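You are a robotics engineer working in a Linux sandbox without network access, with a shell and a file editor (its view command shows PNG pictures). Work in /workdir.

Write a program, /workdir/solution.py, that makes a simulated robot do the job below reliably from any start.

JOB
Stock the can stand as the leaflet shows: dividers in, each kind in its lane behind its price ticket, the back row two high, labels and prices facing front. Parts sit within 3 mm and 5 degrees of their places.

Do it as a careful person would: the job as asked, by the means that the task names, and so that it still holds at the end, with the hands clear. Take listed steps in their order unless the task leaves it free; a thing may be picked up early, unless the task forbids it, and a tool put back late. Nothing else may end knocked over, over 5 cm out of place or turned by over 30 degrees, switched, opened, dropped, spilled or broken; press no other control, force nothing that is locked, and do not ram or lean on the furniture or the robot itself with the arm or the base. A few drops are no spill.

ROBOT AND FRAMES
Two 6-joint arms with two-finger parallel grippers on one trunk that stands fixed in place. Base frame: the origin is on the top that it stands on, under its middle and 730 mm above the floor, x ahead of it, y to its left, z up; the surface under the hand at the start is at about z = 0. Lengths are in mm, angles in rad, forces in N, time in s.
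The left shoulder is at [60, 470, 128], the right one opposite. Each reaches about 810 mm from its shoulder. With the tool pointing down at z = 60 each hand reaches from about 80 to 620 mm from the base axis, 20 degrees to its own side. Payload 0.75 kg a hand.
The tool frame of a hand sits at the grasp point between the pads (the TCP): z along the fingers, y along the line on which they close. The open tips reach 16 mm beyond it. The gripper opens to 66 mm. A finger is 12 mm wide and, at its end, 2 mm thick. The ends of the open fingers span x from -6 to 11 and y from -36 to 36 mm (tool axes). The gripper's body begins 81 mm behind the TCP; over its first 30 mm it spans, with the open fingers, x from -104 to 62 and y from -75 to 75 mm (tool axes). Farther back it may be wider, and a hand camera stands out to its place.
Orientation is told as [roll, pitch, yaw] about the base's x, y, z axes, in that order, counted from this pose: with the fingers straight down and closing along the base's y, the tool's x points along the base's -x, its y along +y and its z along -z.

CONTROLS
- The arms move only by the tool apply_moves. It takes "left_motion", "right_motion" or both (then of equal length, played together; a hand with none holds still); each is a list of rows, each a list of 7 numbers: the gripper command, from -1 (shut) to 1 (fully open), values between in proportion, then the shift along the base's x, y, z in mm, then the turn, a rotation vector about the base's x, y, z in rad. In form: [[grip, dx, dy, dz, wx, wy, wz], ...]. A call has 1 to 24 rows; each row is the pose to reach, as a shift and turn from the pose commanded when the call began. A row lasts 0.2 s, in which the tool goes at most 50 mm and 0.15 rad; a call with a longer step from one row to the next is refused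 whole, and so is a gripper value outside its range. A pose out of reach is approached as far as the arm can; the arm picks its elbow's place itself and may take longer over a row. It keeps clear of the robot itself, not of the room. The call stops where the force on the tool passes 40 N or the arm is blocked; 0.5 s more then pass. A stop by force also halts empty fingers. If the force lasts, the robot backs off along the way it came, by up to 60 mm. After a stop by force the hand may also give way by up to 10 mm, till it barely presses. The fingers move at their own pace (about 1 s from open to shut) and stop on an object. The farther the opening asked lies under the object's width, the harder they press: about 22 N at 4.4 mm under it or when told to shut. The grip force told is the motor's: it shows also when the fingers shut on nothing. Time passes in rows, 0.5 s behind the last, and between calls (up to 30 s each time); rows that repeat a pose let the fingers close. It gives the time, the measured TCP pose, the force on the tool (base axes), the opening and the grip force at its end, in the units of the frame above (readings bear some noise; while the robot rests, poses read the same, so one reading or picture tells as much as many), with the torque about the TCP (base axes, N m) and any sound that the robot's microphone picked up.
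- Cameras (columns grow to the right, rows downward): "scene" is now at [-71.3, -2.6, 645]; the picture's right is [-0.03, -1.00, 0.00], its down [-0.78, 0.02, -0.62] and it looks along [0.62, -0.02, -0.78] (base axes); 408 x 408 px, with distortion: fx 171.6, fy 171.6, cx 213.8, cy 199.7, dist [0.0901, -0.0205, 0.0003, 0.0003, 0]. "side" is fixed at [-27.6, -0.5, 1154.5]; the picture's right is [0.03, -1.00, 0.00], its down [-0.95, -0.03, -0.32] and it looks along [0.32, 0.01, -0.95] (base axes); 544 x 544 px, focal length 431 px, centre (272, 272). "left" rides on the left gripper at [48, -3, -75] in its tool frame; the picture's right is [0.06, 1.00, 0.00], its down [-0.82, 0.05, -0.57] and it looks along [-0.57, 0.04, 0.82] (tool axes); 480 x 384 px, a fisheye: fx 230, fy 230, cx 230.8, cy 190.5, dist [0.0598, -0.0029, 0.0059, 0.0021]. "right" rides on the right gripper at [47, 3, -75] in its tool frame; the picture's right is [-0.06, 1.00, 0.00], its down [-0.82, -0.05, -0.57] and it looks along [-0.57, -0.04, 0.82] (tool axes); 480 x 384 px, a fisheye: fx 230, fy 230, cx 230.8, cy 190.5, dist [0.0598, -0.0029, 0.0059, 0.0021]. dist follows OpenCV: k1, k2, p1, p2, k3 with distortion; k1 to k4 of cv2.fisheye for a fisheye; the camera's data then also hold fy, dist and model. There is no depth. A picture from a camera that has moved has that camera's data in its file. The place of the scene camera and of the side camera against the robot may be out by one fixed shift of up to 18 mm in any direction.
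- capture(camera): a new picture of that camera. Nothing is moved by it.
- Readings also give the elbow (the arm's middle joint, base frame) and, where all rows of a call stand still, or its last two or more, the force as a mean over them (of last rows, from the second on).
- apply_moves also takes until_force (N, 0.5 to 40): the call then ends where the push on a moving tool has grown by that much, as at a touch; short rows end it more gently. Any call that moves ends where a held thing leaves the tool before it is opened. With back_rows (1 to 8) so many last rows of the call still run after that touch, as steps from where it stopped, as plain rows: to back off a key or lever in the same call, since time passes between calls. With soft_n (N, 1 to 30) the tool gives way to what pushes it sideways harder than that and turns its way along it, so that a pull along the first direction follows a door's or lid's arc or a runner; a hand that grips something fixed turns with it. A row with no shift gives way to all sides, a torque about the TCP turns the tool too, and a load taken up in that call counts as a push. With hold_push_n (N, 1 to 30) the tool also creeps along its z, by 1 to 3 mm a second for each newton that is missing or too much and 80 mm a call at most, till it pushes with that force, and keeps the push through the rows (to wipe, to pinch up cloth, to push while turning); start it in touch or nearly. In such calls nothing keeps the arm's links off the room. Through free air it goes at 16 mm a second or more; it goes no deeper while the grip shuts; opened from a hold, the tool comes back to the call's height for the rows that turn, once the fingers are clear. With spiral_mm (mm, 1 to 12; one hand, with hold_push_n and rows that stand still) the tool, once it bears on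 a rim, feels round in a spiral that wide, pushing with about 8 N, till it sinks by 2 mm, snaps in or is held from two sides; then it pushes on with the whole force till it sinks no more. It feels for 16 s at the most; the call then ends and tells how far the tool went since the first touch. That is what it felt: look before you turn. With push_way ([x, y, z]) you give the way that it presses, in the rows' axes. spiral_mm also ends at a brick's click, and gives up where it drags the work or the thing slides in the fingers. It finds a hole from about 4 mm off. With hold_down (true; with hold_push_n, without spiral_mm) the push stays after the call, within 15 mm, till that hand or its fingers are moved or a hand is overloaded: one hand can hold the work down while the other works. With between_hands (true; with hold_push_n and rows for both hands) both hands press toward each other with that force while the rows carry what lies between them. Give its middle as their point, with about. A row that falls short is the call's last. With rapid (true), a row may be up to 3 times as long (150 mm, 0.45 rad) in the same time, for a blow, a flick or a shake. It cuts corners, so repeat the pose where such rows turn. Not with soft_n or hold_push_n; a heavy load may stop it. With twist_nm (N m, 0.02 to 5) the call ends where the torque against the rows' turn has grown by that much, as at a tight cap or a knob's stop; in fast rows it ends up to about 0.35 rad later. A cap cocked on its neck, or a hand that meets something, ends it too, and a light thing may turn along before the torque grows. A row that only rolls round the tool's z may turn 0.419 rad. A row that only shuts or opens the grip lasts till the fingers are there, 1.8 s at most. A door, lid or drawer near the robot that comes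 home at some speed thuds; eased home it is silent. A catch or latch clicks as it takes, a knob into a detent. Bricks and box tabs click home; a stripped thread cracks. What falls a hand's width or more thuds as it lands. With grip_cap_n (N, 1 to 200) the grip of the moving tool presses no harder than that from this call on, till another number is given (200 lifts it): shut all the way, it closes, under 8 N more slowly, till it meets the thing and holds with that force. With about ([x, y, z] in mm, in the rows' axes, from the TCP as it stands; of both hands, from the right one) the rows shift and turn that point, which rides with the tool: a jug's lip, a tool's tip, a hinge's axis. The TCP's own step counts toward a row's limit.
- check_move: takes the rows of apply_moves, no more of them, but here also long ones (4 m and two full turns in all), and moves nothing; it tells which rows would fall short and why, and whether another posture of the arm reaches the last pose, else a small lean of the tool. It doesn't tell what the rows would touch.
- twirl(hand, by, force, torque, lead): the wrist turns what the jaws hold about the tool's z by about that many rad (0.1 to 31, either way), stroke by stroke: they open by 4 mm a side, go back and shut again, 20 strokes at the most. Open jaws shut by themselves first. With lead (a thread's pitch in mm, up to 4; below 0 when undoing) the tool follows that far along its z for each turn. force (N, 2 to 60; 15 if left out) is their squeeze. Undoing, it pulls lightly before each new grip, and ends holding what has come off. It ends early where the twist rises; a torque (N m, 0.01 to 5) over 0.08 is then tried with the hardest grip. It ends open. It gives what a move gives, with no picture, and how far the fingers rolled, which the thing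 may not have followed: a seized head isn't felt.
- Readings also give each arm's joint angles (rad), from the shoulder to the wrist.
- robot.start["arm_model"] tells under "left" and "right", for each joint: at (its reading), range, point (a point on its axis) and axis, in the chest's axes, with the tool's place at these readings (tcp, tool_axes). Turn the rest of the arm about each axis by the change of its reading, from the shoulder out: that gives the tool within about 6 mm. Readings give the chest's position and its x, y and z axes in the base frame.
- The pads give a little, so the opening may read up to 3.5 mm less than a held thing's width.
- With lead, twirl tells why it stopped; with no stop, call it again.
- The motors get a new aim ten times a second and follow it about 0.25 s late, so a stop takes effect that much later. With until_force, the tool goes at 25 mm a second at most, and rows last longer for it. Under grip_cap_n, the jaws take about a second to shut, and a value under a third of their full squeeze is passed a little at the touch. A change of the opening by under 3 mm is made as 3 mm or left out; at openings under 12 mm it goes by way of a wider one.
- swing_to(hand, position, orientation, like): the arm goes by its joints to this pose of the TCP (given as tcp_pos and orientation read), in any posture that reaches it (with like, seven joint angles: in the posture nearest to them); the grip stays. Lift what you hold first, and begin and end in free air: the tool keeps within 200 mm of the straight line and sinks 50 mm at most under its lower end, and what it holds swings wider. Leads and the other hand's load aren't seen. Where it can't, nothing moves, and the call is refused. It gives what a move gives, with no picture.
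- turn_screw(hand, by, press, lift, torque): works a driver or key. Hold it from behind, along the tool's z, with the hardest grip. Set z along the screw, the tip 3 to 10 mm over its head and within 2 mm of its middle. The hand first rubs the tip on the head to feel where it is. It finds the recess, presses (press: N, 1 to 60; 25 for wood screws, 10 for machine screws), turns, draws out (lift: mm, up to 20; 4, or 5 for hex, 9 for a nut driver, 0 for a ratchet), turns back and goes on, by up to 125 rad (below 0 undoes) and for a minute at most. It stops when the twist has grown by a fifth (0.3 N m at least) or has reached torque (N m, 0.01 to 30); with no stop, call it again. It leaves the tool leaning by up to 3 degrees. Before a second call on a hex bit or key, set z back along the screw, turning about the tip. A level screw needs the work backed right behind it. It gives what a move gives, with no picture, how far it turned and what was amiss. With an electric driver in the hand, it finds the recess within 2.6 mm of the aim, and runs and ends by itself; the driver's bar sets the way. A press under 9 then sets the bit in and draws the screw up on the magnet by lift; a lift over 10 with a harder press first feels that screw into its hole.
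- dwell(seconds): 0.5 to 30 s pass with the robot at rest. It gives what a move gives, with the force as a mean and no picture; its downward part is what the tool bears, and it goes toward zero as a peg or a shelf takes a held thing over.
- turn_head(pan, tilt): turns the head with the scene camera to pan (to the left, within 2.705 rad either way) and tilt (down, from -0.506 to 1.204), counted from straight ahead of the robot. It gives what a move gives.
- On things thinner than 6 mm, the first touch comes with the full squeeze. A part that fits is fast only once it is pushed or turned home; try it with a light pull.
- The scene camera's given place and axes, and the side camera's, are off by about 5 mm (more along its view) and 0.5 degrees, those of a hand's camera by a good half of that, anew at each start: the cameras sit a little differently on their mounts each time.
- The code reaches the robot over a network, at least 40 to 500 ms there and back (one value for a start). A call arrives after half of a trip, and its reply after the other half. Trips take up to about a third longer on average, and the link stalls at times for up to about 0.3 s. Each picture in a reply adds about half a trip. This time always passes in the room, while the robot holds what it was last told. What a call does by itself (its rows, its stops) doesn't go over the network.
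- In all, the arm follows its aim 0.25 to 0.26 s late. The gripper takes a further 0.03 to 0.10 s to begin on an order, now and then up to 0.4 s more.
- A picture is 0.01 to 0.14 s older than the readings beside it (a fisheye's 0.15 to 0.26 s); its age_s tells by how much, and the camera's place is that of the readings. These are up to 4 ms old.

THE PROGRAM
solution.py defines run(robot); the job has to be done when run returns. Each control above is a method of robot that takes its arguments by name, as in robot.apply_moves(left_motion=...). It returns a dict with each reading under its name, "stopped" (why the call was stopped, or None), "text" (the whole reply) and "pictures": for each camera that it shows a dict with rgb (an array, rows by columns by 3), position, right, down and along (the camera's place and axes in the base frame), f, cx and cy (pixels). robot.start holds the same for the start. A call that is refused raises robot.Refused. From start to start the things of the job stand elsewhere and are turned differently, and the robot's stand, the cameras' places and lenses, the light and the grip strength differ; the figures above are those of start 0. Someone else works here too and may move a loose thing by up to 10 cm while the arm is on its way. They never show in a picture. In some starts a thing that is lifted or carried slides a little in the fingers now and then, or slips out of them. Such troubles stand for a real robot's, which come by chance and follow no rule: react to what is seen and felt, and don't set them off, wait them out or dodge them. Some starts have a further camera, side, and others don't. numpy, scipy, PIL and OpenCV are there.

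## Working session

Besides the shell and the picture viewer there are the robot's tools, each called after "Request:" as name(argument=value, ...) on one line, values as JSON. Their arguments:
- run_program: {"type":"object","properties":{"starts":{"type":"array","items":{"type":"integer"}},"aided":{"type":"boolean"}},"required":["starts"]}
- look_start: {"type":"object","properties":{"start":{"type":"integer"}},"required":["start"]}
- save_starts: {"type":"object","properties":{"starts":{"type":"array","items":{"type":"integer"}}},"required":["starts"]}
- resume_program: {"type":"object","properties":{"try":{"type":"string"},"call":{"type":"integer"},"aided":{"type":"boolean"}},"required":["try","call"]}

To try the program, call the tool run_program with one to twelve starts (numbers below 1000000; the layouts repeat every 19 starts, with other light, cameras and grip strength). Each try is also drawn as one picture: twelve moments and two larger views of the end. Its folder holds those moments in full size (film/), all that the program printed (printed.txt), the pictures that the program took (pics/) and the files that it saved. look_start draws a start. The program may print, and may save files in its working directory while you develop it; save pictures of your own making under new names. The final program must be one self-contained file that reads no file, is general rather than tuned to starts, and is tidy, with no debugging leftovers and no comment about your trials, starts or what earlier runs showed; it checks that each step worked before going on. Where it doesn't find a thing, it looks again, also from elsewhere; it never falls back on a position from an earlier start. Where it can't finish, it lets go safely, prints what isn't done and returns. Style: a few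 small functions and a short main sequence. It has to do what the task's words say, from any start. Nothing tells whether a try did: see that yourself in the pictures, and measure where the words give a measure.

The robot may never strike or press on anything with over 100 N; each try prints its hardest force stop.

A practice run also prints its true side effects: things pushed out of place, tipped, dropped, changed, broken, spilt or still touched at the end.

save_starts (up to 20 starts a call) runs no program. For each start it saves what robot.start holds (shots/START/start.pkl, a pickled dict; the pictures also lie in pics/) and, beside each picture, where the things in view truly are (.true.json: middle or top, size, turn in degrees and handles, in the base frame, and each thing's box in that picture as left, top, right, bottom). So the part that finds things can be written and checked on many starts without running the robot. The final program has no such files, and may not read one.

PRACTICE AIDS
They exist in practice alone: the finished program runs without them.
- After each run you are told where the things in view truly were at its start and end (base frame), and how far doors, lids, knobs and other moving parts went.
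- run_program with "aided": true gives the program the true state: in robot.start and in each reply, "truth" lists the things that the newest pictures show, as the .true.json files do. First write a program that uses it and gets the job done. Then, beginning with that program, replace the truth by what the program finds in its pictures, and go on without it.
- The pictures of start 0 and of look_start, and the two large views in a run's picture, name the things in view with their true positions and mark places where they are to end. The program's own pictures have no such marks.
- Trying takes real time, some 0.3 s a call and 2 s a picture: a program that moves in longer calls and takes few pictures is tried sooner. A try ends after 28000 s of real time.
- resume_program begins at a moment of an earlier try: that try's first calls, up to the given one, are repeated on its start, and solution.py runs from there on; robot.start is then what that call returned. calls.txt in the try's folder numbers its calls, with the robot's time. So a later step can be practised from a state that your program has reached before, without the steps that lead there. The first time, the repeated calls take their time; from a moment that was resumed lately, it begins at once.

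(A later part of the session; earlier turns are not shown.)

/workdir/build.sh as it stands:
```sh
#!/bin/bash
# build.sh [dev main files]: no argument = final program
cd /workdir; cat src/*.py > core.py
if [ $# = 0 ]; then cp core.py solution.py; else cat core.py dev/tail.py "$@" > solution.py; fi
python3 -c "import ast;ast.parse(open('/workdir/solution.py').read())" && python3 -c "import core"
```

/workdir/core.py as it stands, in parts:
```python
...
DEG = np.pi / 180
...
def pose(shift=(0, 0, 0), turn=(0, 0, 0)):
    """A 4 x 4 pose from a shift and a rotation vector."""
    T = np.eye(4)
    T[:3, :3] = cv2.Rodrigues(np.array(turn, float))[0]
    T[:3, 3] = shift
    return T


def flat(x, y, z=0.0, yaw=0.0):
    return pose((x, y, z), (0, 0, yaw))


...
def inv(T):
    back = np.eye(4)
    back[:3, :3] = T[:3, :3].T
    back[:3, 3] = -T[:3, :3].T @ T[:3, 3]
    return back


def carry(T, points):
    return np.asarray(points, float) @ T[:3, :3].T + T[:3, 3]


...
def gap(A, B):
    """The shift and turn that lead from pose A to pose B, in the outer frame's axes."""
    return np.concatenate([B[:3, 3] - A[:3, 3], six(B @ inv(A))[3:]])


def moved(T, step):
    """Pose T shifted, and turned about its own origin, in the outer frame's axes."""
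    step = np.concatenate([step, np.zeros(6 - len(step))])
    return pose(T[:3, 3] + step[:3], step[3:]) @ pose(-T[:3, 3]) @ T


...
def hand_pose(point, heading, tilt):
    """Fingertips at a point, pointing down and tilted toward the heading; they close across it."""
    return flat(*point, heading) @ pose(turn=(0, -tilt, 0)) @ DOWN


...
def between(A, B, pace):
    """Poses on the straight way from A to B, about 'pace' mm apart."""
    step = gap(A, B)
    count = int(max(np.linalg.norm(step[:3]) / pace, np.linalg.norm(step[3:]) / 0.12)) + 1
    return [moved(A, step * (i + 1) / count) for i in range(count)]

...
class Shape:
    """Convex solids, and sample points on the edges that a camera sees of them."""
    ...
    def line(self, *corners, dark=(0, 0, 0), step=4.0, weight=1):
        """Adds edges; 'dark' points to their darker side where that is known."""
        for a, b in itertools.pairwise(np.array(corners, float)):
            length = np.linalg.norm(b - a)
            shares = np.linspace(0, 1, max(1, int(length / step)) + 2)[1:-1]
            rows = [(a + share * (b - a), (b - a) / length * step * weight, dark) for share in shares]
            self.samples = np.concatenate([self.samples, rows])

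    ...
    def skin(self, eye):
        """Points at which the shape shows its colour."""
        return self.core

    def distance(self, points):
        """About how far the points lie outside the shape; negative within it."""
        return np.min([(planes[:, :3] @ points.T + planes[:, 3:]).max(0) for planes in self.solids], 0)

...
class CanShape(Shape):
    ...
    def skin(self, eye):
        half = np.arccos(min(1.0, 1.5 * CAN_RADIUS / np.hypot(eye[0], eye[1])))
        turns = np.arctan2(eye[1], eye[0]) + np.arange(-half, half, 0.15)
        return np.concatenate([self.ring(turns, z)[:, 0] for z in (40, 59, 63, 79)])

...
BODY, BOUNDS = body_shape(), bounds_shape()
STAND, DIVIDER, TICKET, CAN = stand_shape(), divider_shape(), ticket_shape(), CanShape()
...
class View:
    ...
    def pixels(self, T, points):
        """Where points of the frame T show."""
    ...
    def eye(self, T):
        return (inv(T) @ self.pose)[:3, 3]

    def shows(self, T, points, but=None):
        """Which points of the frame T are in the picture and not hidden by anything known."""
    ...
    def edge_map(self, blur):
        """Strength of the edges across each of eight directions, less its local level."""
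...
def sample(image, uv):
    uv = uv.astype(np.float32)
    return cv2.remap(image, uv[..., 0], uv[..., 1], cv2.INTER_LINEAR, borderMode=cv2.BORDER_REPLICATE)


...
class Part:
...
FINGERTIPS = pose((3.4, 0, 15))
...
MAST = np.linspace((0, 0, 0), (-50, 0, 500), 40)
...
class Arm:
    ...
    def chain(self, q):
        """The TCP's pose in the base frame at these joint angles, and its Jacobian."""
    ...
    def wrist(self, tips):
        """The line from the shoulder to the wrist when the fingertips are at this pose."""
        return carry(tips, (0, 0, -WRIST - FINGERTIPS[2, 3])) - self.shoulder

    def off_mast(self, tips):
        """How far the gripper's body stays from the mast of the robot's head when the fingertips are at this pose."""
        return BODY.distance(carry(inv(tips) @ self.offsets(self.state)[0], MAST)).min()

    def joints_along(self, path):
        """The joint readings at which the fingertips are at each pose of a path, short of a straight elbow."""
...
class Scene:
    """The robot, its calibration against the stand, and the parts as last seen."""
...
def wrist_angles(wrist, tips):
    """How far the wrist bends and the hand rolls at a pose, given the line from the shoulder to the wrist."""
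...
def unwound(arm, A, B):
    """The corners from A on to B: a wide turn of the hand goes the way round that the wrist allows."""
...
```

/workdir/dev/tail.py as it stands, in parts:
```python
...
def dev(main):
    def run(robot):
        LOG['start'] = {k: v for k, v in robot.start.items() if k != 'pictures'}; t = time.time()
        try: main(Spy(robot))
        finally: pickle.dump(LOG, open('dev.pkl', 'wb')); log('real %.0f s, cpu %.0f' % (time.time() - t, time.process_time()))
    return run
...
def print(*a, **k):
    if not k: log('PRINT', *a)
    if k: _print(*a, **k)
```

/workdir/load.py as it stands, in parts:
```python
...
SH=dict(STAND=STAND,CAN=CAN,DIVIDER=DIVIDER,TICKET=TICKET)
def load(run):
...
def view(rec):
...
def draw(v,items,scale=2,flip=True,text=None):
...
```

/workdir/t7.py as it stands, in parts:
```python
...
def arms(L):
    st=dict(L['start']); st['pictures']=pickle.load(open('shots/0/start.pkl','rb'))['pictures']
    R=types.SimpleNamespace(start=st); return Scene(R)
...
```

View /workdir/runs/029_start42/film.png

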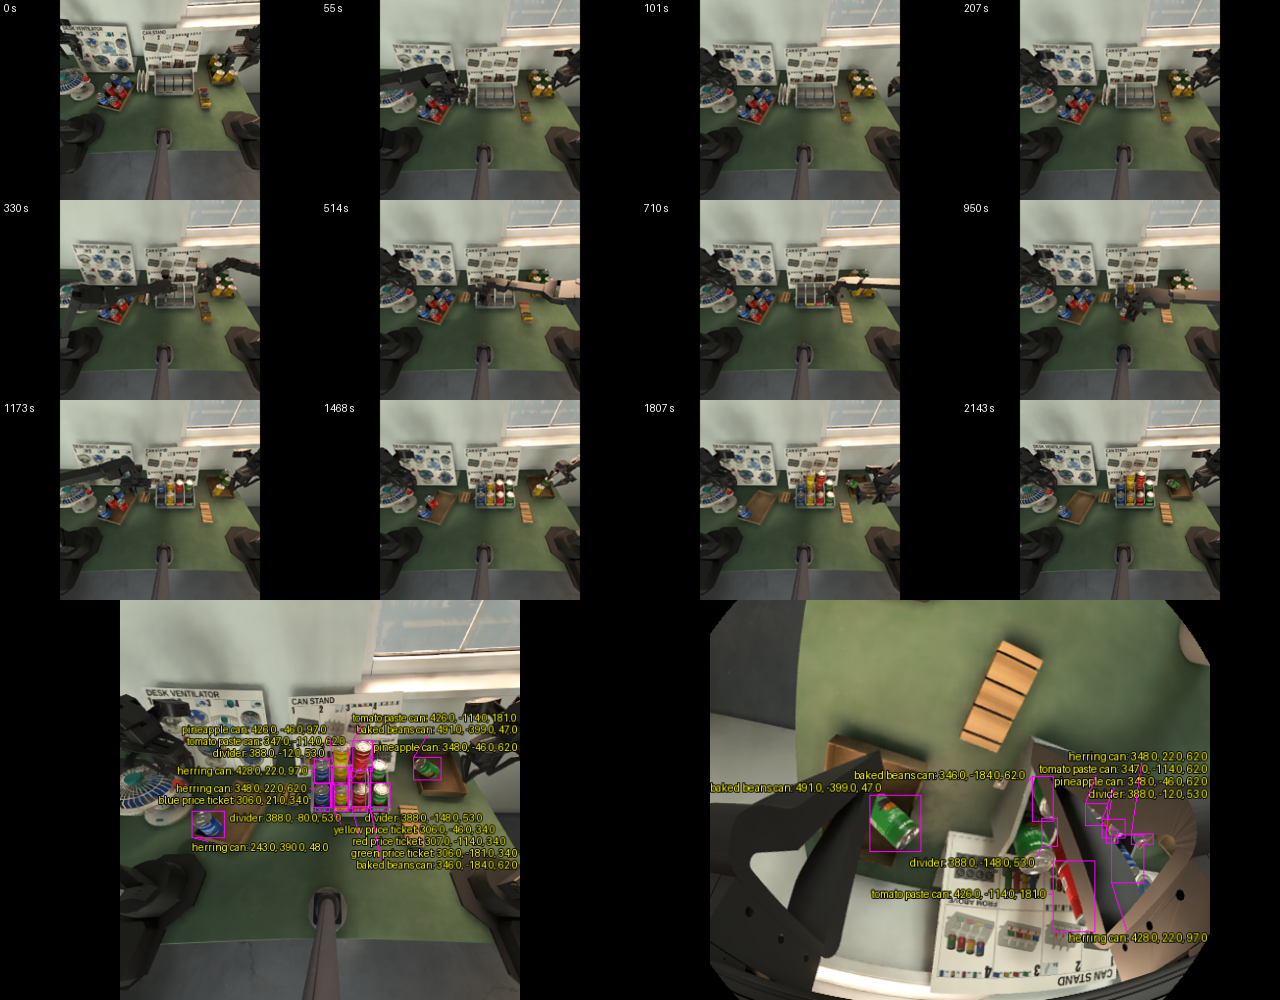

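View /workdir/runs/029_start45/film.png

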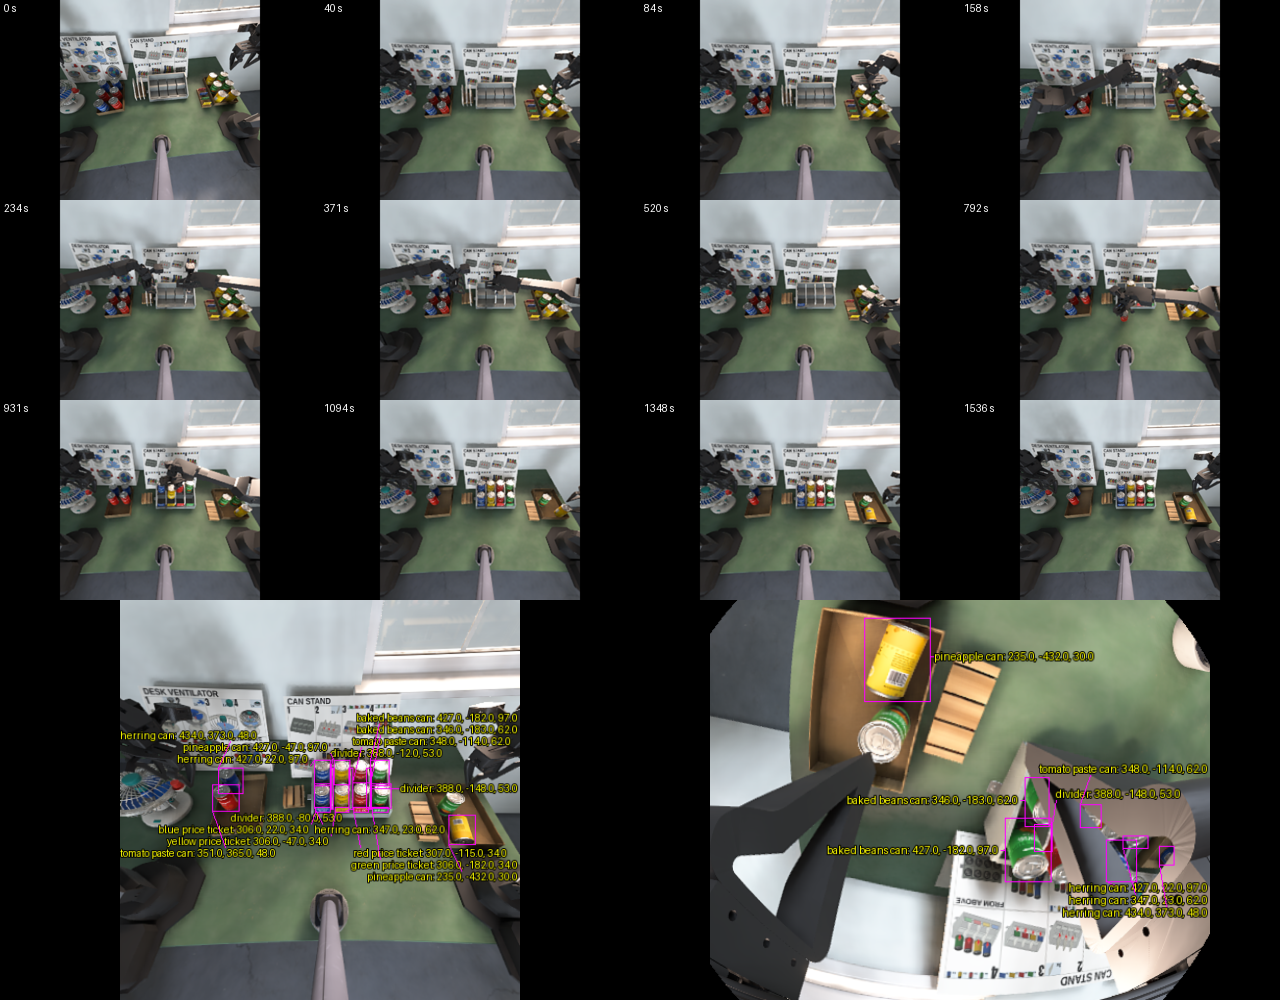

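```bash
cd /workdir && cat slips.py | cut -c1-220; python3 slips.py 2>&1 | tail -40 | cut -c1-220; sed -n 40,70p load.py
```

```text
from load import *
import re
for run in sorted(glob.glob('runs/01[6-9]_*')+glob.glob('runs/02[3-9]_*')+glob.glob('runs/0[3-9]*')):
    try: lines=open(run+'/dev.txt').read().split('\n')
    except: continue
    takes=0; ev=[]
    for i,l in enumerate(lines):
        if l.endswith('TAKE'): takes+=1; t0=i
        if 'PLAN' in l: what=' '.join(l.split()[3:6]); 
        if 'left the tool' in l:
            put=any(x.endswith('PUT') for x in lines[t0:i]); nxt=next((x for x in lines[i:] if 'glide' in x),'')
            ev.append('%s#%d %s %s r%s'%(l[1:].split()[0],takes,what,'carry' if put else 'lift',re.search(r'row (\d+)',l)[1]))
    if ev or takes>12: print(run[5:],takes,ev)
018_start7 27 ['664#22 blue can left lift r5']
018_start8 34 []
018_start9 25 ['398#12 red can left carry r4']
019_start1 4 ['204#4 yellow can right lift r7']
026_start0 29 ['126#3 white divider left lift r6', '434#14 blue can left carry r6', '928#29 green can right carry r6']
026_start1 35 []
026_start3 25 []
026_start4 30 []
026_start5 55 ['163#4 white divider right lift r7', '389#11 yellow can right lift r6']
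026_start6 31 []
026_start7 22 ['642#22 red can right carry r5']
026_start8 36 []
027_start10 17 []
027_start11 24 ['452#15 red can left lift r6']
027_start12 23 []
027_start13 15 []
027_start14 28 []
027_start15 55 []
027_start16 25 []
027_start17 22 []
027_start18 24 []
027_start9 23 []
028_start19 25 ['139#2 yellow can right carry r8', '1034#15 yellow can right carry r14']
028_start20 10 ['177#3 red can left carry r7', '397#7 green can right lift r6']
028_start22 16 []
028_start23 16 []
028_start25 16 []
028_start26 16 []
028_start28 16 []
028_start32 18 ['364#7 red can left lift r7']
029_start38 22 []
029_start39 21 []
029_start41 23 ['130#3 white divider left lift r6']
029_start42 26 ['335#10 yellow can right lift r6', '532#17 red can left lift r5', '792#26 green can right carry r5']
029_start43 23 []
029_start44 25 []
029_start45 24 ['546#19 yellow can right carry r7']
029_start46 23 []
029_start47 21 []
029_start48 23 []
    out=[]
    for t in truth:
        n=t['name']; m=np.array(t['centre'],float); yaw=np.radians(t['yaw']+90)
        if n=='divider': s,k,h=DIVIDER,'white',45
        elif 'ticket' in n: s,k,h=TICKET,n.split()[0],20
        else: s,k,h=CAN,KINDS[n],44
        out.append((s,k,base@flat(m[0],m[1],m[2]-h,yaw)))
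    return out
def base_of(state): return flat(state[0],state[1],0,state[2])
RUNS=['runs/007_start1','runs/007_start9']+[f'runs/008_start{s}' for s in (0,4,10,14,5,7)]
def all_truth(L):
    d={}
    for r in L['views']:
        for t in r['truth'] or []: d[(t['name'],)+tuple(t['centre'])]=t
    return list(d.values())
def true_base(L):
    """base->stand from the true places of seated dividers/tickets"""
    b=base_of(L['state']); xs,ys=[],[]
    for t in all_truth(L):
        c=carry(b,t['centre'])
        if t['name']=='divider' and t['foot_top_z'][0]==8 and t['tilt']==0 and abs(c[0]-91)<9 and abs(c[1])<80:
            ys.append(t['centre'][1]-round(c[1]/PITCH)*PITCH); xs.append(t['centre'][0]-92)
    return flat(-max(xs),-np.median(ys))
```

```bash
cd /workdir && cat > t86.py <<'E'
from load import *
L=load('runs/029_start42'); R=[r for r in L['views'] if 'mount' in r and 796<r['call']<=837]
ims=[]
for i in 4,5,7,8,15,17:
    v=view(R[i]); ims.append(draw(v,[],scale=1,text=str(R[i]['call'])+' '+str(v.pose[:3,3].round())))
cv2.imwrite('v/a.png',np.vstack([np.hstack(ims[:3]),np.hstack(ims[3:])]))
print([t for t in R[-1]['truth'] if 'beans' in t['name']])
E
python3 t86.py
```

```text
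[{'name': 'baked beans can', 'centre': [491.0, -399.0, 47.0], 'size': [53.0, 53.0, 88.0], 'yaw': -111.0, 'tilt': 58, 'foot_top_z': [0.0, 95.0]}, {'name': 'baked beans can', 'centre': [346.0, -184.0, 62.0], 'size': [53.0, 53.0, 88.0], 'yaw': -91.0, 'tilt': 0, 'foot_top_z': [18.0, 106.0]}]
```

View /workdir/v/a.png

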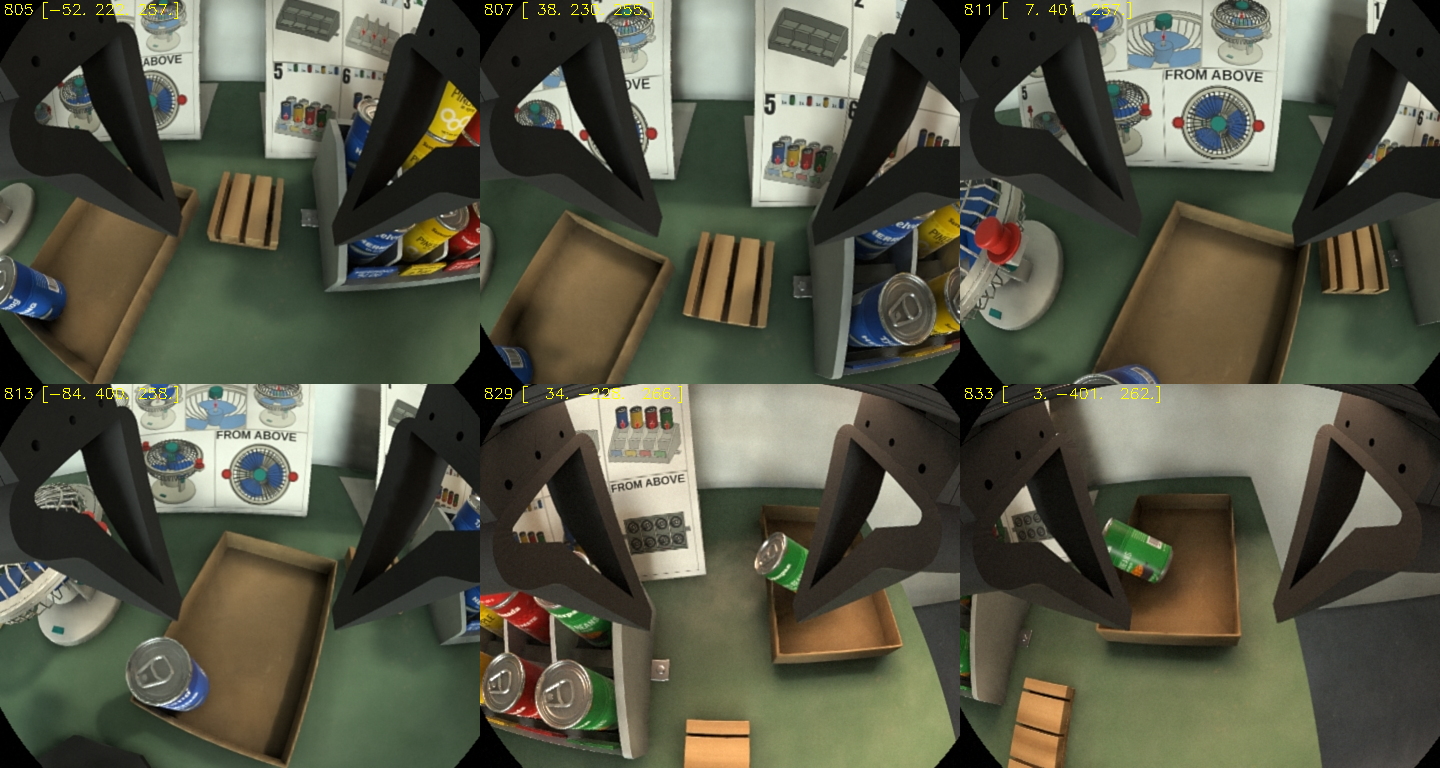

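```bash
cd /workdir && cat > t87.py <<'E'
from load import *
from scipy.optimize import minimize
import sys
def rim(p):
    x,y,yaw,l,w,h=p; s=Shape(); s.line(*[(a*l/2,b*w/2,h) for a,b in((1,1),(1,-1),(-1,-1),(-1,1),(1,1))],step=6); return s,flat(x,y,0,yaw*DEG)
def score(V,p,blur):
    s,T=rim(p); tot=0;n=0
    for v in V:
        pts=s.samples[:,0]; ok=v.shows(T,pts)&(np.linalg.norm(carry(T,pts)-v.pose[:3,3],axis=1)<380)
        if ok.sum()<10: continue
        uv=v.pixels(T,pts[ok]); t=v.pixels(T,pts[ok]+.1*s.samples[ok,1])-uv
        way=np.round(np.arctan2(t[:,0],-t[:,1])*8/np.pi).astype(int)%8
        m=v.edge_map(blur); val=np.array([sample(m[k],uv[None])[0] for k in range(8)])[way,np.arange(len(way))]
        tot+=val.sum(); n+=len(val)
    return tot/(n+50)
for run,a,b in ('029_start42',796,837),('029_start45',548,591):
    L=load('runs/'+run); R=[r for r in L['views'] if 'mount' in r]
    k=next(i for i,r in enumerate(R) if len(r['around'])>5); F=[Part(SH[s],c,P) for s,P,g,c in R[k]['around'] if s in SH and s!='STAND']
    V=[view(r) for r in R if a<r['call']<=b]
    for cols,shape in (('blue','red'),CAN),(('yellow','green'),CAN),(('white',),DIVIDER),(('blue','red','yellow','green'),TICKET):
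        P=np.array([p.pose[:2,3] for p in F if p.shape is shape and p.colour in cols]); c=P.mean(0); u=np.linalg.svd(P-c)[2][0]; yaw=np.degrees(np.arctan(u[1]/u[0]))
        inits=[(l,w,h) for l,w in ((250,165),(260,175)) for h in (25,35,45)] if shape is CAN else [(l,w,h) for l,w in (((80,70),(90,90)) if shape is DIVIDER else ((150,60),(160,70))) for h in (15,22,30)]
        res=[]
        for l,w,h in inits:
            p=np.array([*c,yaw,l,w,h])
            for blur in 3.0,1.0:
                r=minimize(lambda p:-score(V,p,blur),p,method='Nelder-Mead',options=dict(initial_simplex=np.vstack([p,p+np.diag([3,3,1,6,6,5])*blur/2]),maxfev=170)); p=r.x
            res.append((r.fun,p))
        res.sort(key=lambda r:r[0]); print(run,shape.name,cols[0],'parts',c,'%.1f'%yaw,'|',*['%.3f %s'%(-f,p) for f,p in res[:2]],flush=True)
E
timeout 560 python3 t87.py
```

```text
029_start42 can blue parts [ 13.9 407.7] -16.7 | 0.279 [ 14.8 408.2 -16.3 240.4 156.9  34.7] 0.279 [ 14.8 408.2 -16.3 240.4 156.9  34.7]
029_start42 can yellow parts [ 211.3 -380.4] -3.9 | 0.220 [ 212.6 -370.2   -4.5  246.5  156.    36.1] 0.220 [ 212.7 -369.8   -4.7  246.5  157.2   35.9]
029_start42 divider white parts [ 96.9 231.5] 84.4 | 0.228 [ 96.7 232.8  85.3  47.9  91.7  24.3] 0.197 [102.2 225.6  86.2  70.6 104.7   1.4]
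029_start42 ticket blue parts [ -33.3 -211.2] -3.4 | 0.313 [ -38.6 -212.3   -4.3  150.    63.    19.7] 0.313 [ -38.5 -212.3   -4.4  151.6   62.6   19.8]
029_start45 can blue parts [ 59.3 404.6] 5.2 | 0.270 [ 60.2 406.    5.  241.  157.2  33.2] 0.270 [ 60.2 406.2   5.2 240.8 157.2  33.2]
029_start45 can yellow parts [  41.2 -383.9] 0.2 | 0.158 [  31.2 -382.8    0.3  289.7  159.1   33.1] 0.118 [  46.4 -383.    -0.2  234.9  159.7   32.5]
029_start45 divider white parts [ 88.4 211.8] -83.6 | 0.218 [ 88.9 212.  -83.8  55.6  91.5  23.8] 0.188 [ 88.7 215.5 -83.6  62.4  91.7  23.7]
029_start45 ticket blue parts [ -14.3 -253.2] -0.7 | 0.305 [ -16.7 -254.2   -2.1  151.9   62.8   19.5] 0.305 [ -16.7 -254.2   -2.1  151.8   62.9   19.5]
```

```bash
cd /workdir && cat > dev/e_check.py <<'E'
def main(robot):
    scene = Scene(robot); rng = np.random.default_rng(int(robot.start['right_tcp_pos'][0] * 10)); out = []
    for n in range(700):
        arm = scene.arms[n % 2]
        for _ in range(3000):
            p = (rng.uniform(90, 330), arm.side * rng.uniform(-150, 560), rng.uniform(20, 110))
            T = hand_pose(p, rng.uniform(-np.pi, np.pi), rng.uniform(0, 58) * DEG) @ pose(turn=(rng.choice([0, 0, -.5, .5]), 0, 0)) @ flat(0, 0, 0, rng.choice([0, np.pi]))
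            w = arm.wrist(T); bend, twist = wrist_angles(w, T) if np.linalg.norm(w) < 595 else (0, 0)
            near = arm.off_mast(T) < 70 or np.hypot(*w[:2]) < 200 or np.linalg.norm((carry(T, BODY.shell) - arm.shoulder)[:, :2], axis=1).min() < 140
            if .25 < bend < 2.1 and twist < 2.9 and np.hypot(*w[:2]) > 90 and arm.off_mast(T) > 0 and near and carry(T, BODY.shell)[:, 2].min() > 10: break
        ahead = np.arctan2(w[1], w[0]); safe = moved(T, (120 * np.cos(ahead), 120 * np.sin(ahead), 60)) if arm.off_mast(T) > 70 else moved(T, (90, 0, 40))
        path = [A for B, C in itertools.pairwise([arm.tips] + unwound(arm, arm.tips, safe)) for A in between(B, C, 40)]
        path = path[::-1][::len(path) // 20 + 1][::-1] + between(safe, T, 60)[-3:]
        here = arm.chain(arm.aim)[0]; qs = arm.joints_along(path)
        rows = [[1, *map(float, gap(here, arm.chain(q)[0]))] for q in qs]
        try: r = robot.r.check_move(**{arm.name + '_motion': rows})
        except robot.Refused as e: r = dict(text='REFUSED ' + str(e))
        out.append(dict(arm=arm.name, T=T, q=qs[-1], got=arm.chain(qs[-1])[0] @ FINGERTIPS, n=len(rows), reply={k: v for k, v in r.items() if k != 'pictures'}))
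    pickle.dump(out, open('check.pkl', 'wb'))
run = dev(main)
E
./build.sh dev/e_check.py
```

```text
(no output)
```

Request:
run_program(starts=[19,22], aided=true)

```text
start 19: the program ran to its end; ended at 172 s after 700 calls; force stops 0; side effects: none; picture: runs/030_start19/film.png
truly, at the start (base frame, mm): divider middle [401.0, 224.0, 52.0], turned -102.0 degrees; divider middle [395.0, 197.0, 52.0], turned -102.0 degrees; divider middle [390.0, 169.0, 52.0], turned -102.0 degrees; blue price ticket middle [357.0, -236.0, 27.0], turned -107.0 degrees; yellow price ticket middle [280.0, -213.0, 27.0], turned -107.0 degrees; red price ticket middle [395.0, -248.0, 27.0], turned -107.0 degrees; green price ticket middle [318.0, -225.0, 27.0], turned -107.0 degrees; herring can middle [222.0, 390.0, 48.0], turned -57.0 degrees; pineapple can middle [353.0, -453.0, 48.0], turned -62.0 degrees; tomato paste can middle [303.0, 306.0, 48.0], turned -89.0 degrees; baked beans can middle [436.0, -462.0, 48.0], turned -120.0 degrees; herring can middle [386.0, 305.0, 48.0], turned -140.0 degrees; pineapple can middle [527.0, -388.0, 48.0], turned -109.0 degrees; tomato paste can middle [305.0, 389.0, 48.0], turned -101.0 degrees; baked beans can middle [518.0, -471.0, 48.0], turned -146.0 degrees; herring can middle [388.0, 388.0, 48.0], turned -140.0 degrees
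truly, at the end (base frame, mm): divider middle [401.0, 224.0, 52.0], turned -102.0 degrees; divider middle [395.0, 197.0, 52.0], turned -102.0 degrees; divider middle [390.0, 169.0, 52.0], turned -102.0 degrees; blue price ticket middle [357.0, -236.0, 27.0], turned -107.0 degrees; yellow price ticket middle [280.0, -213.0, 27.0], turned -107.0 degrees; red price ticket middle [395.0, -248.0, 27.0], turned -107.0 degrees; green price ticket middle [318.0, -225.0, 27.0], turned -107.0 degrees; herring can middle [222.0, 390.0, 48.0], turned -57.0 degrees; pineapple can middle [353.0, -453.0, 48.0], turned -62.0 degrees; tomato paste can middle [303.0, 306.0, 48.0], turned -89.0 degrees; baked beans can middle [436.0, -462.0, 48.0], turned -120.0 degrees; herring can middle [386.0, 305.0, 48.0], turned -140.0 degrees; pineapple can middle [527.0, -388.0, 48.0], turned -109.0 degrees; tomato paste can middle [305.0, 389.0, 48.0], turned -101.0 degrees; baked beans can middle [518.0, -471.0, 48.0], turned -146.0 degrees; herring can middle [388.0, 388.0, 48.0], turned -140.0 degrees

start 22: the program ran to its end; ended at 49 s after 700 calls; force stops 0; side effects: none; picture: runs/030_start22/film.png
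truly, at the start (base frame, mm): divider middle [305.0, 256.0, 52.0], turned -93.0 degrees; divider middle [304.0, 228.0, 52.0], turned -93.0 degrees; divider middle [302.0, 200.0, 52.0], turned -93.0 degrees; blue price ticket middle [284.0, -237.0, 27.0], turned -100.0 degrees; yellow price ticket middle [205.0, -223.0, 27.0], turned -100.0 degrees; red price ticket middle [323.0, -244.0, 27.0], turned -100.0 degrees; green price ticket middle [244.0, -230.0, 27.0], turned -100.0 degrees; herring can middle [233.0, 440.0, 48.0], turned -65.0 degrees; pineapple can middle [213.0, -428.0, 48.0], turned -60.0 degrees; tomato paste can middle [304.0, 346.0, 48.0], turned -97.0 degrees; baked beans can middle [296.0, -434.0, 48.0], turned -117.0 degrees; herring can middle [386.0, 334.0, 48.0], turned -147.0 degrees; pineapple can middle [384.0, -357.0, 48.0], turned -107.0 degrees; tomato paste can middle [316.0, 428.0, 48.0], turned -108.0 degrees; baked beans can middle [379.0, -440.0, 48.0], turned -144.0 degrees; herring can middle [398.0, 416.0, 48.0], turned -148.0 degrees
truly, at the end (base frame, mm): divider middle [305.0, 256.0, 52.0], turned -93.0 degrees; divider middle [304.0, 228.0, 52.0], turned -93.0 degrees; divider middle [302.0, 200.0, 52.0], turned -93.0 degrees; blue price ticket middle [284.0, -237.0, 27.0], turned -100.0 degrees; yellow price ticket middle [205.0, -223.0, 27.0], turned -100.0 degrees; red price ticket middle [323.0, -244.0, 27.0], turned -100.0 degrees; green price ticket middle [244.0, -230.0, 27.0], turned -100.0 degrees; herring can middle [233.0, 440.0, 48.0], turned -65.0 degrees; pineapple can middle [213.0, -428.0, 48.0], turned -60.0 degrees; tomato paste can middle [304.0, 346.0, 48.0], turned -97.0 degrees; baked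 beans can middle [296.0, -434.0, 48.0], turned -117.0 degrees; herring can middle [386.0, 334.0, 48.0], turned -147.0 degrees; pineapple can middle [384.0, -357.0, 48.0], turned -107.0 degrees; tomato paste can middle [316.0, 428.0, 48.0], turned -108.0 degrees; baked beans can middle [379.0, -440.0, 48.0], turned -144.0 degrees; herring can middle [398.0, 416.0, 48.0], turned -148.0 degrees
```

```bash
cd /workdir && cat > t88.py <<'E'
from load import *
import re
A=pickle.load(open('runs/030_start19/check.pkl','rb'))
print(A[0]['reply'].keys())
c=collections.Counter(re.sub(r'-?[\d.]+','N',a['reply']['text']).replace('left','H').replace('right','H')[:420] for a in A)
for k,n in c.most_common(7): print(n,repr(k))
print(next(a['reply']['text'] for a in A if 'body' in a['reply']['text']))
E
python3 t88.py
```

```text
dict_keys(['stopped', 'text', 'every row is in reach', 'truth'])
447 'every row is in reach'
65 "H hand would fall short: row N (row N: the arm would meet the robot's body; short by N mm and N rad; no clear posture reaches the last pose from here)"
52 "H hand would fall short: row N (row N: the arm would meet the robot's body; short by N mm and N rad; no clear posture reaches the last pose from here; it does with the tool turned by [N, N, N] rad about the base axes)"
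40 "H hand would fall short: row N, N (row N: the arm would meet the robot's body; short by N mm and N rad; no clear posture reaches the last pose from here)"
20 'H hand would fall short: row N, N, N, N, N (row N: joint N at its end (N is at the shoulder); short by N mm and N rad; another posture of the arm reaches the last pose)'
13 'H hand would fall short: row N, N, N, N (row N: joint N at its end (N is at the shoulder); short by N mm and N rad; another posture of the arm reaches the last pose)'
11 "H hand would fall short: row N, N, N (row N: the arm would meet the robot's body; short by N mm and N rad; no clear posture reaches the last pose from here)"
left hand would fall short: row 11, 12 (row 11: the arm would meet the robot's body; short by 25.0 mm and 0.0 rad; no clear posture reaches the last pose from here)
```

```bash
cd /workdir && cat > t89.py <<'E'
from load import *
import re
for s in 19,22:
    A=pickle.load(open(f'runs/030_start{s}/check.pkl','rb')); rows=[]
    for a in A:
        t=a['reply']['text']; bad='no clear posture' in t
        if not bad and 'every row' not in t and 'another posture' in t: continue
        T=a['got']; sh=np.array([60,470*(1 if a['arm']=='left' else -1),128.]); w=carry(T,(0,0,-215))
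        mast=BODY.distance(carry(inv(T),MAST)).min(); wm=np.linalg.norm(MAST-w,axis=1).min()
        col=np.linspace(sh*(1,1,0),sh,10); own=BODY.distance(carry(inv(T),col)).min(); out=np.hypot(*(w-sh)[:2])
        rows.append((bad,mast,wm,own,out,np.linalg.norm(w-sh),a['q'][2]))
    R=np.array(rows); b=R[:,0]>0; m=R[:,1]<75
    print(s,'near mast: n',m.sum(),'bad',(b&m).sum())
    for lo in range(0,75,10): k=m&(R[:,1]>=lo)&(R[:,1]<lo+10); print('  body',lo,(b&k).sum(),'/',k.sum(),'wrist of bad',np.sort(R[b&k,2])[-4:],end=';')
    print()
    for lo in range(0,140,15): k=~m&(R[:,3]>=lo)&(R[:,3]<lo+15); print('  own',lo,(b&k).sum(),'/',k.sum(),end=';')
    print()
    for lo in range(90,220,15): k=~m&(R[:,4]>=lo)&(R[:,4]<lo+15)&(R[:,3]>75); print('  out',lo,(b&k).sum(),'/',k.sum(),end=';')
    print()
    for lo in range(100,260,15): k=~m&(R[:,5]>=lo)&(R[:,5]<lo+15)&(R[:,3]>75); print('  str',lo,(b&k).sum(),'/',k.sum(),end=';')
    print()
E
python3 t89.py
```

```text
19 near mast: n 139 bad 13
  body 0 9 / 13 wrist of bad [116.3 131.9 138.  150. ];  body 10 0 / 11 wrist of bad [];  body 20 3 / 13 wrist of bad [ 70.4 110.2 148. ];  body 30 0 / 15 wrist of bad [];  body 40 1 / 21 wrist of bad [71.9];  body 50 0 / 31 wrist of bad [];  body 60 0 / 35 wrist of bad [];  body 70 0 / 0 wrist of bad [];
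  own 0 15 / 15;  own 15 28 / 29;  own 30 35 / 37;  own 45 36 / 63;  own 60 32 / 81;  own 75 15 / 87;  own 90 9 / 76;  own 105 4 / 56;  own 120 0 / 34;  own 135 1 / 15;
  out 90 0 / 1;  out 105 0 / 4;  out 120 1 / 4;  out 135 0 / 14;  out 150 1 / 30;  out 165 0 / 29;  out 180 4 / 39;  out 195 2 / 28;  out 210 6 / 27;
  str 100 0 / 0;  str 115 0 / 1;  str 130 0 / 2;  str 145 0 / 6;  str 160 1 / 9;  str 175 0 / 13;  str 190 0 / 23;  str 205 1 / 23;  str 220 8 / 39;  str 235 7 / 44;  str 250 7 / 38;
22 near mast: n 110 bad 10
  body 0 3 / 5 wrist of bad [ 42.8  90.  112.5];  body 10 3 / 15 wrist of bad [ 58.4  64.3 133.2];  body 20 0 / 10 wrist of bad [];  body 30 2 / 18 wrist of bad [72.6 76.3];  body 40 1 / 19 wrist of bad [112.8];  body 50 0 / 21 wrist of bad [];  body 60 0 / 21 wrist of bad [];  body 70 0 / 0 wrist of bad [];
  own 0 4 / 4;  own 15 28 / 31;  own 30 34 / 46;  own 45 56 / 76;  own 60 40 / 85;  own 75 22 / 84;  own 90 9 / 68;  own 105 5 / 64;  own 120 1 / 44;  own 135 1 / 16;
  out 90 0 / 2;  out 105 0 / 1;  out 120 0 / 8;  out 135 1 / 14;  out 150 2 / 29;  out 165 5 / 35;  out 180 2 / 26;  out 195 6 / 28;  out 210 3 / 30;
  str 100 0 / 0;  str 115 0 / 0;  str 130 0 / 2;  str 145 0 / 2;  str 160 2 / 12;  str 175 0 / 14;  str 190 1 / 25;  str 205 4 / 31;  str 220 5 / 33;  str 235 10 / 42;  str 250 8 / 35;
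```

```bash
cd /workdir && cat > t90.py <<'E'
from load import *
G=np.mgrid[-150:-20:6,-130:130:6,0:1].reshape(3,-1).T
for run in sorted(glob.glob('runs/02[79]_*')):
    L=load(run); R=[r for r in L['views'] if 'mount' in r]
    k=next(i for i,r in enumerate(R) if len(r['around'])>5); F=[Part(SH[s],c,P) for s,P,g,c in R[k]['around'] if s in SH and s!='STAND']
    n=20 if '029' in run else 16
    V=[view(r) for r in R[k-n:k]][n//2:]; T=[];C=[]
    for v in V:
        v.around+=[(p,p.shape,p.pose,1.0) for p in F]; hsv=np.dstack(v.hsv)
        g=G[v.shows(np.eye(4),G)]
        if len(g): T.append(sample(hsv,v.pixels(np.eye(4),g)[None])[0])
        for p in F:
            if p.shape is CAN and p.colour=='green':
                s=CAN.skin(v.eye(p.pose)); s=s[v.shows(p.pose,s,p)]
                if len(s)>10: C.append(sample(hsv,v.pixels(p.pose,s)[None])[0])
    T=np.concatenate(T); C=np.concatenate(C)
    print(run[-8:],'parts',len(F),'table h',np.percentile(T[:,0],(5,50,95)).round(),'s',(np.percentile(T[:,1],(5,50,98))*100).round(),'| can h',np.percentile(C[:,0],(25,50,75)).round(),'s',(np.percentile(C[:,1],(25,50,75))*100).round())
E
python3 t90.py
```

```text
_start10 parts 17 table h [ 39. 114. 125.] s [17. 19. 55.] | can h [ 67.  86. 105.] s [34. 44. 53.]
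_start11 parts 19 table h [110. 119. 128.] s [17. 19. 22.] | can h [ 95. 111. 122.] s [44. 55. 66.]
_start12 parts 19 table h [ 98. 103. 108.] s [18. 20. 21.] | can h [72. 86. 98.] s [38. 44. 52.]Traceback (most recent call last):
  File "/workdir/t90.py", line 16, in <module>
    T=np.concatenate(T); C=np.concatenate(C)
                           ~~~~~~~~~~~~~~^^^
ValueError: need at least one array to concatenate
```

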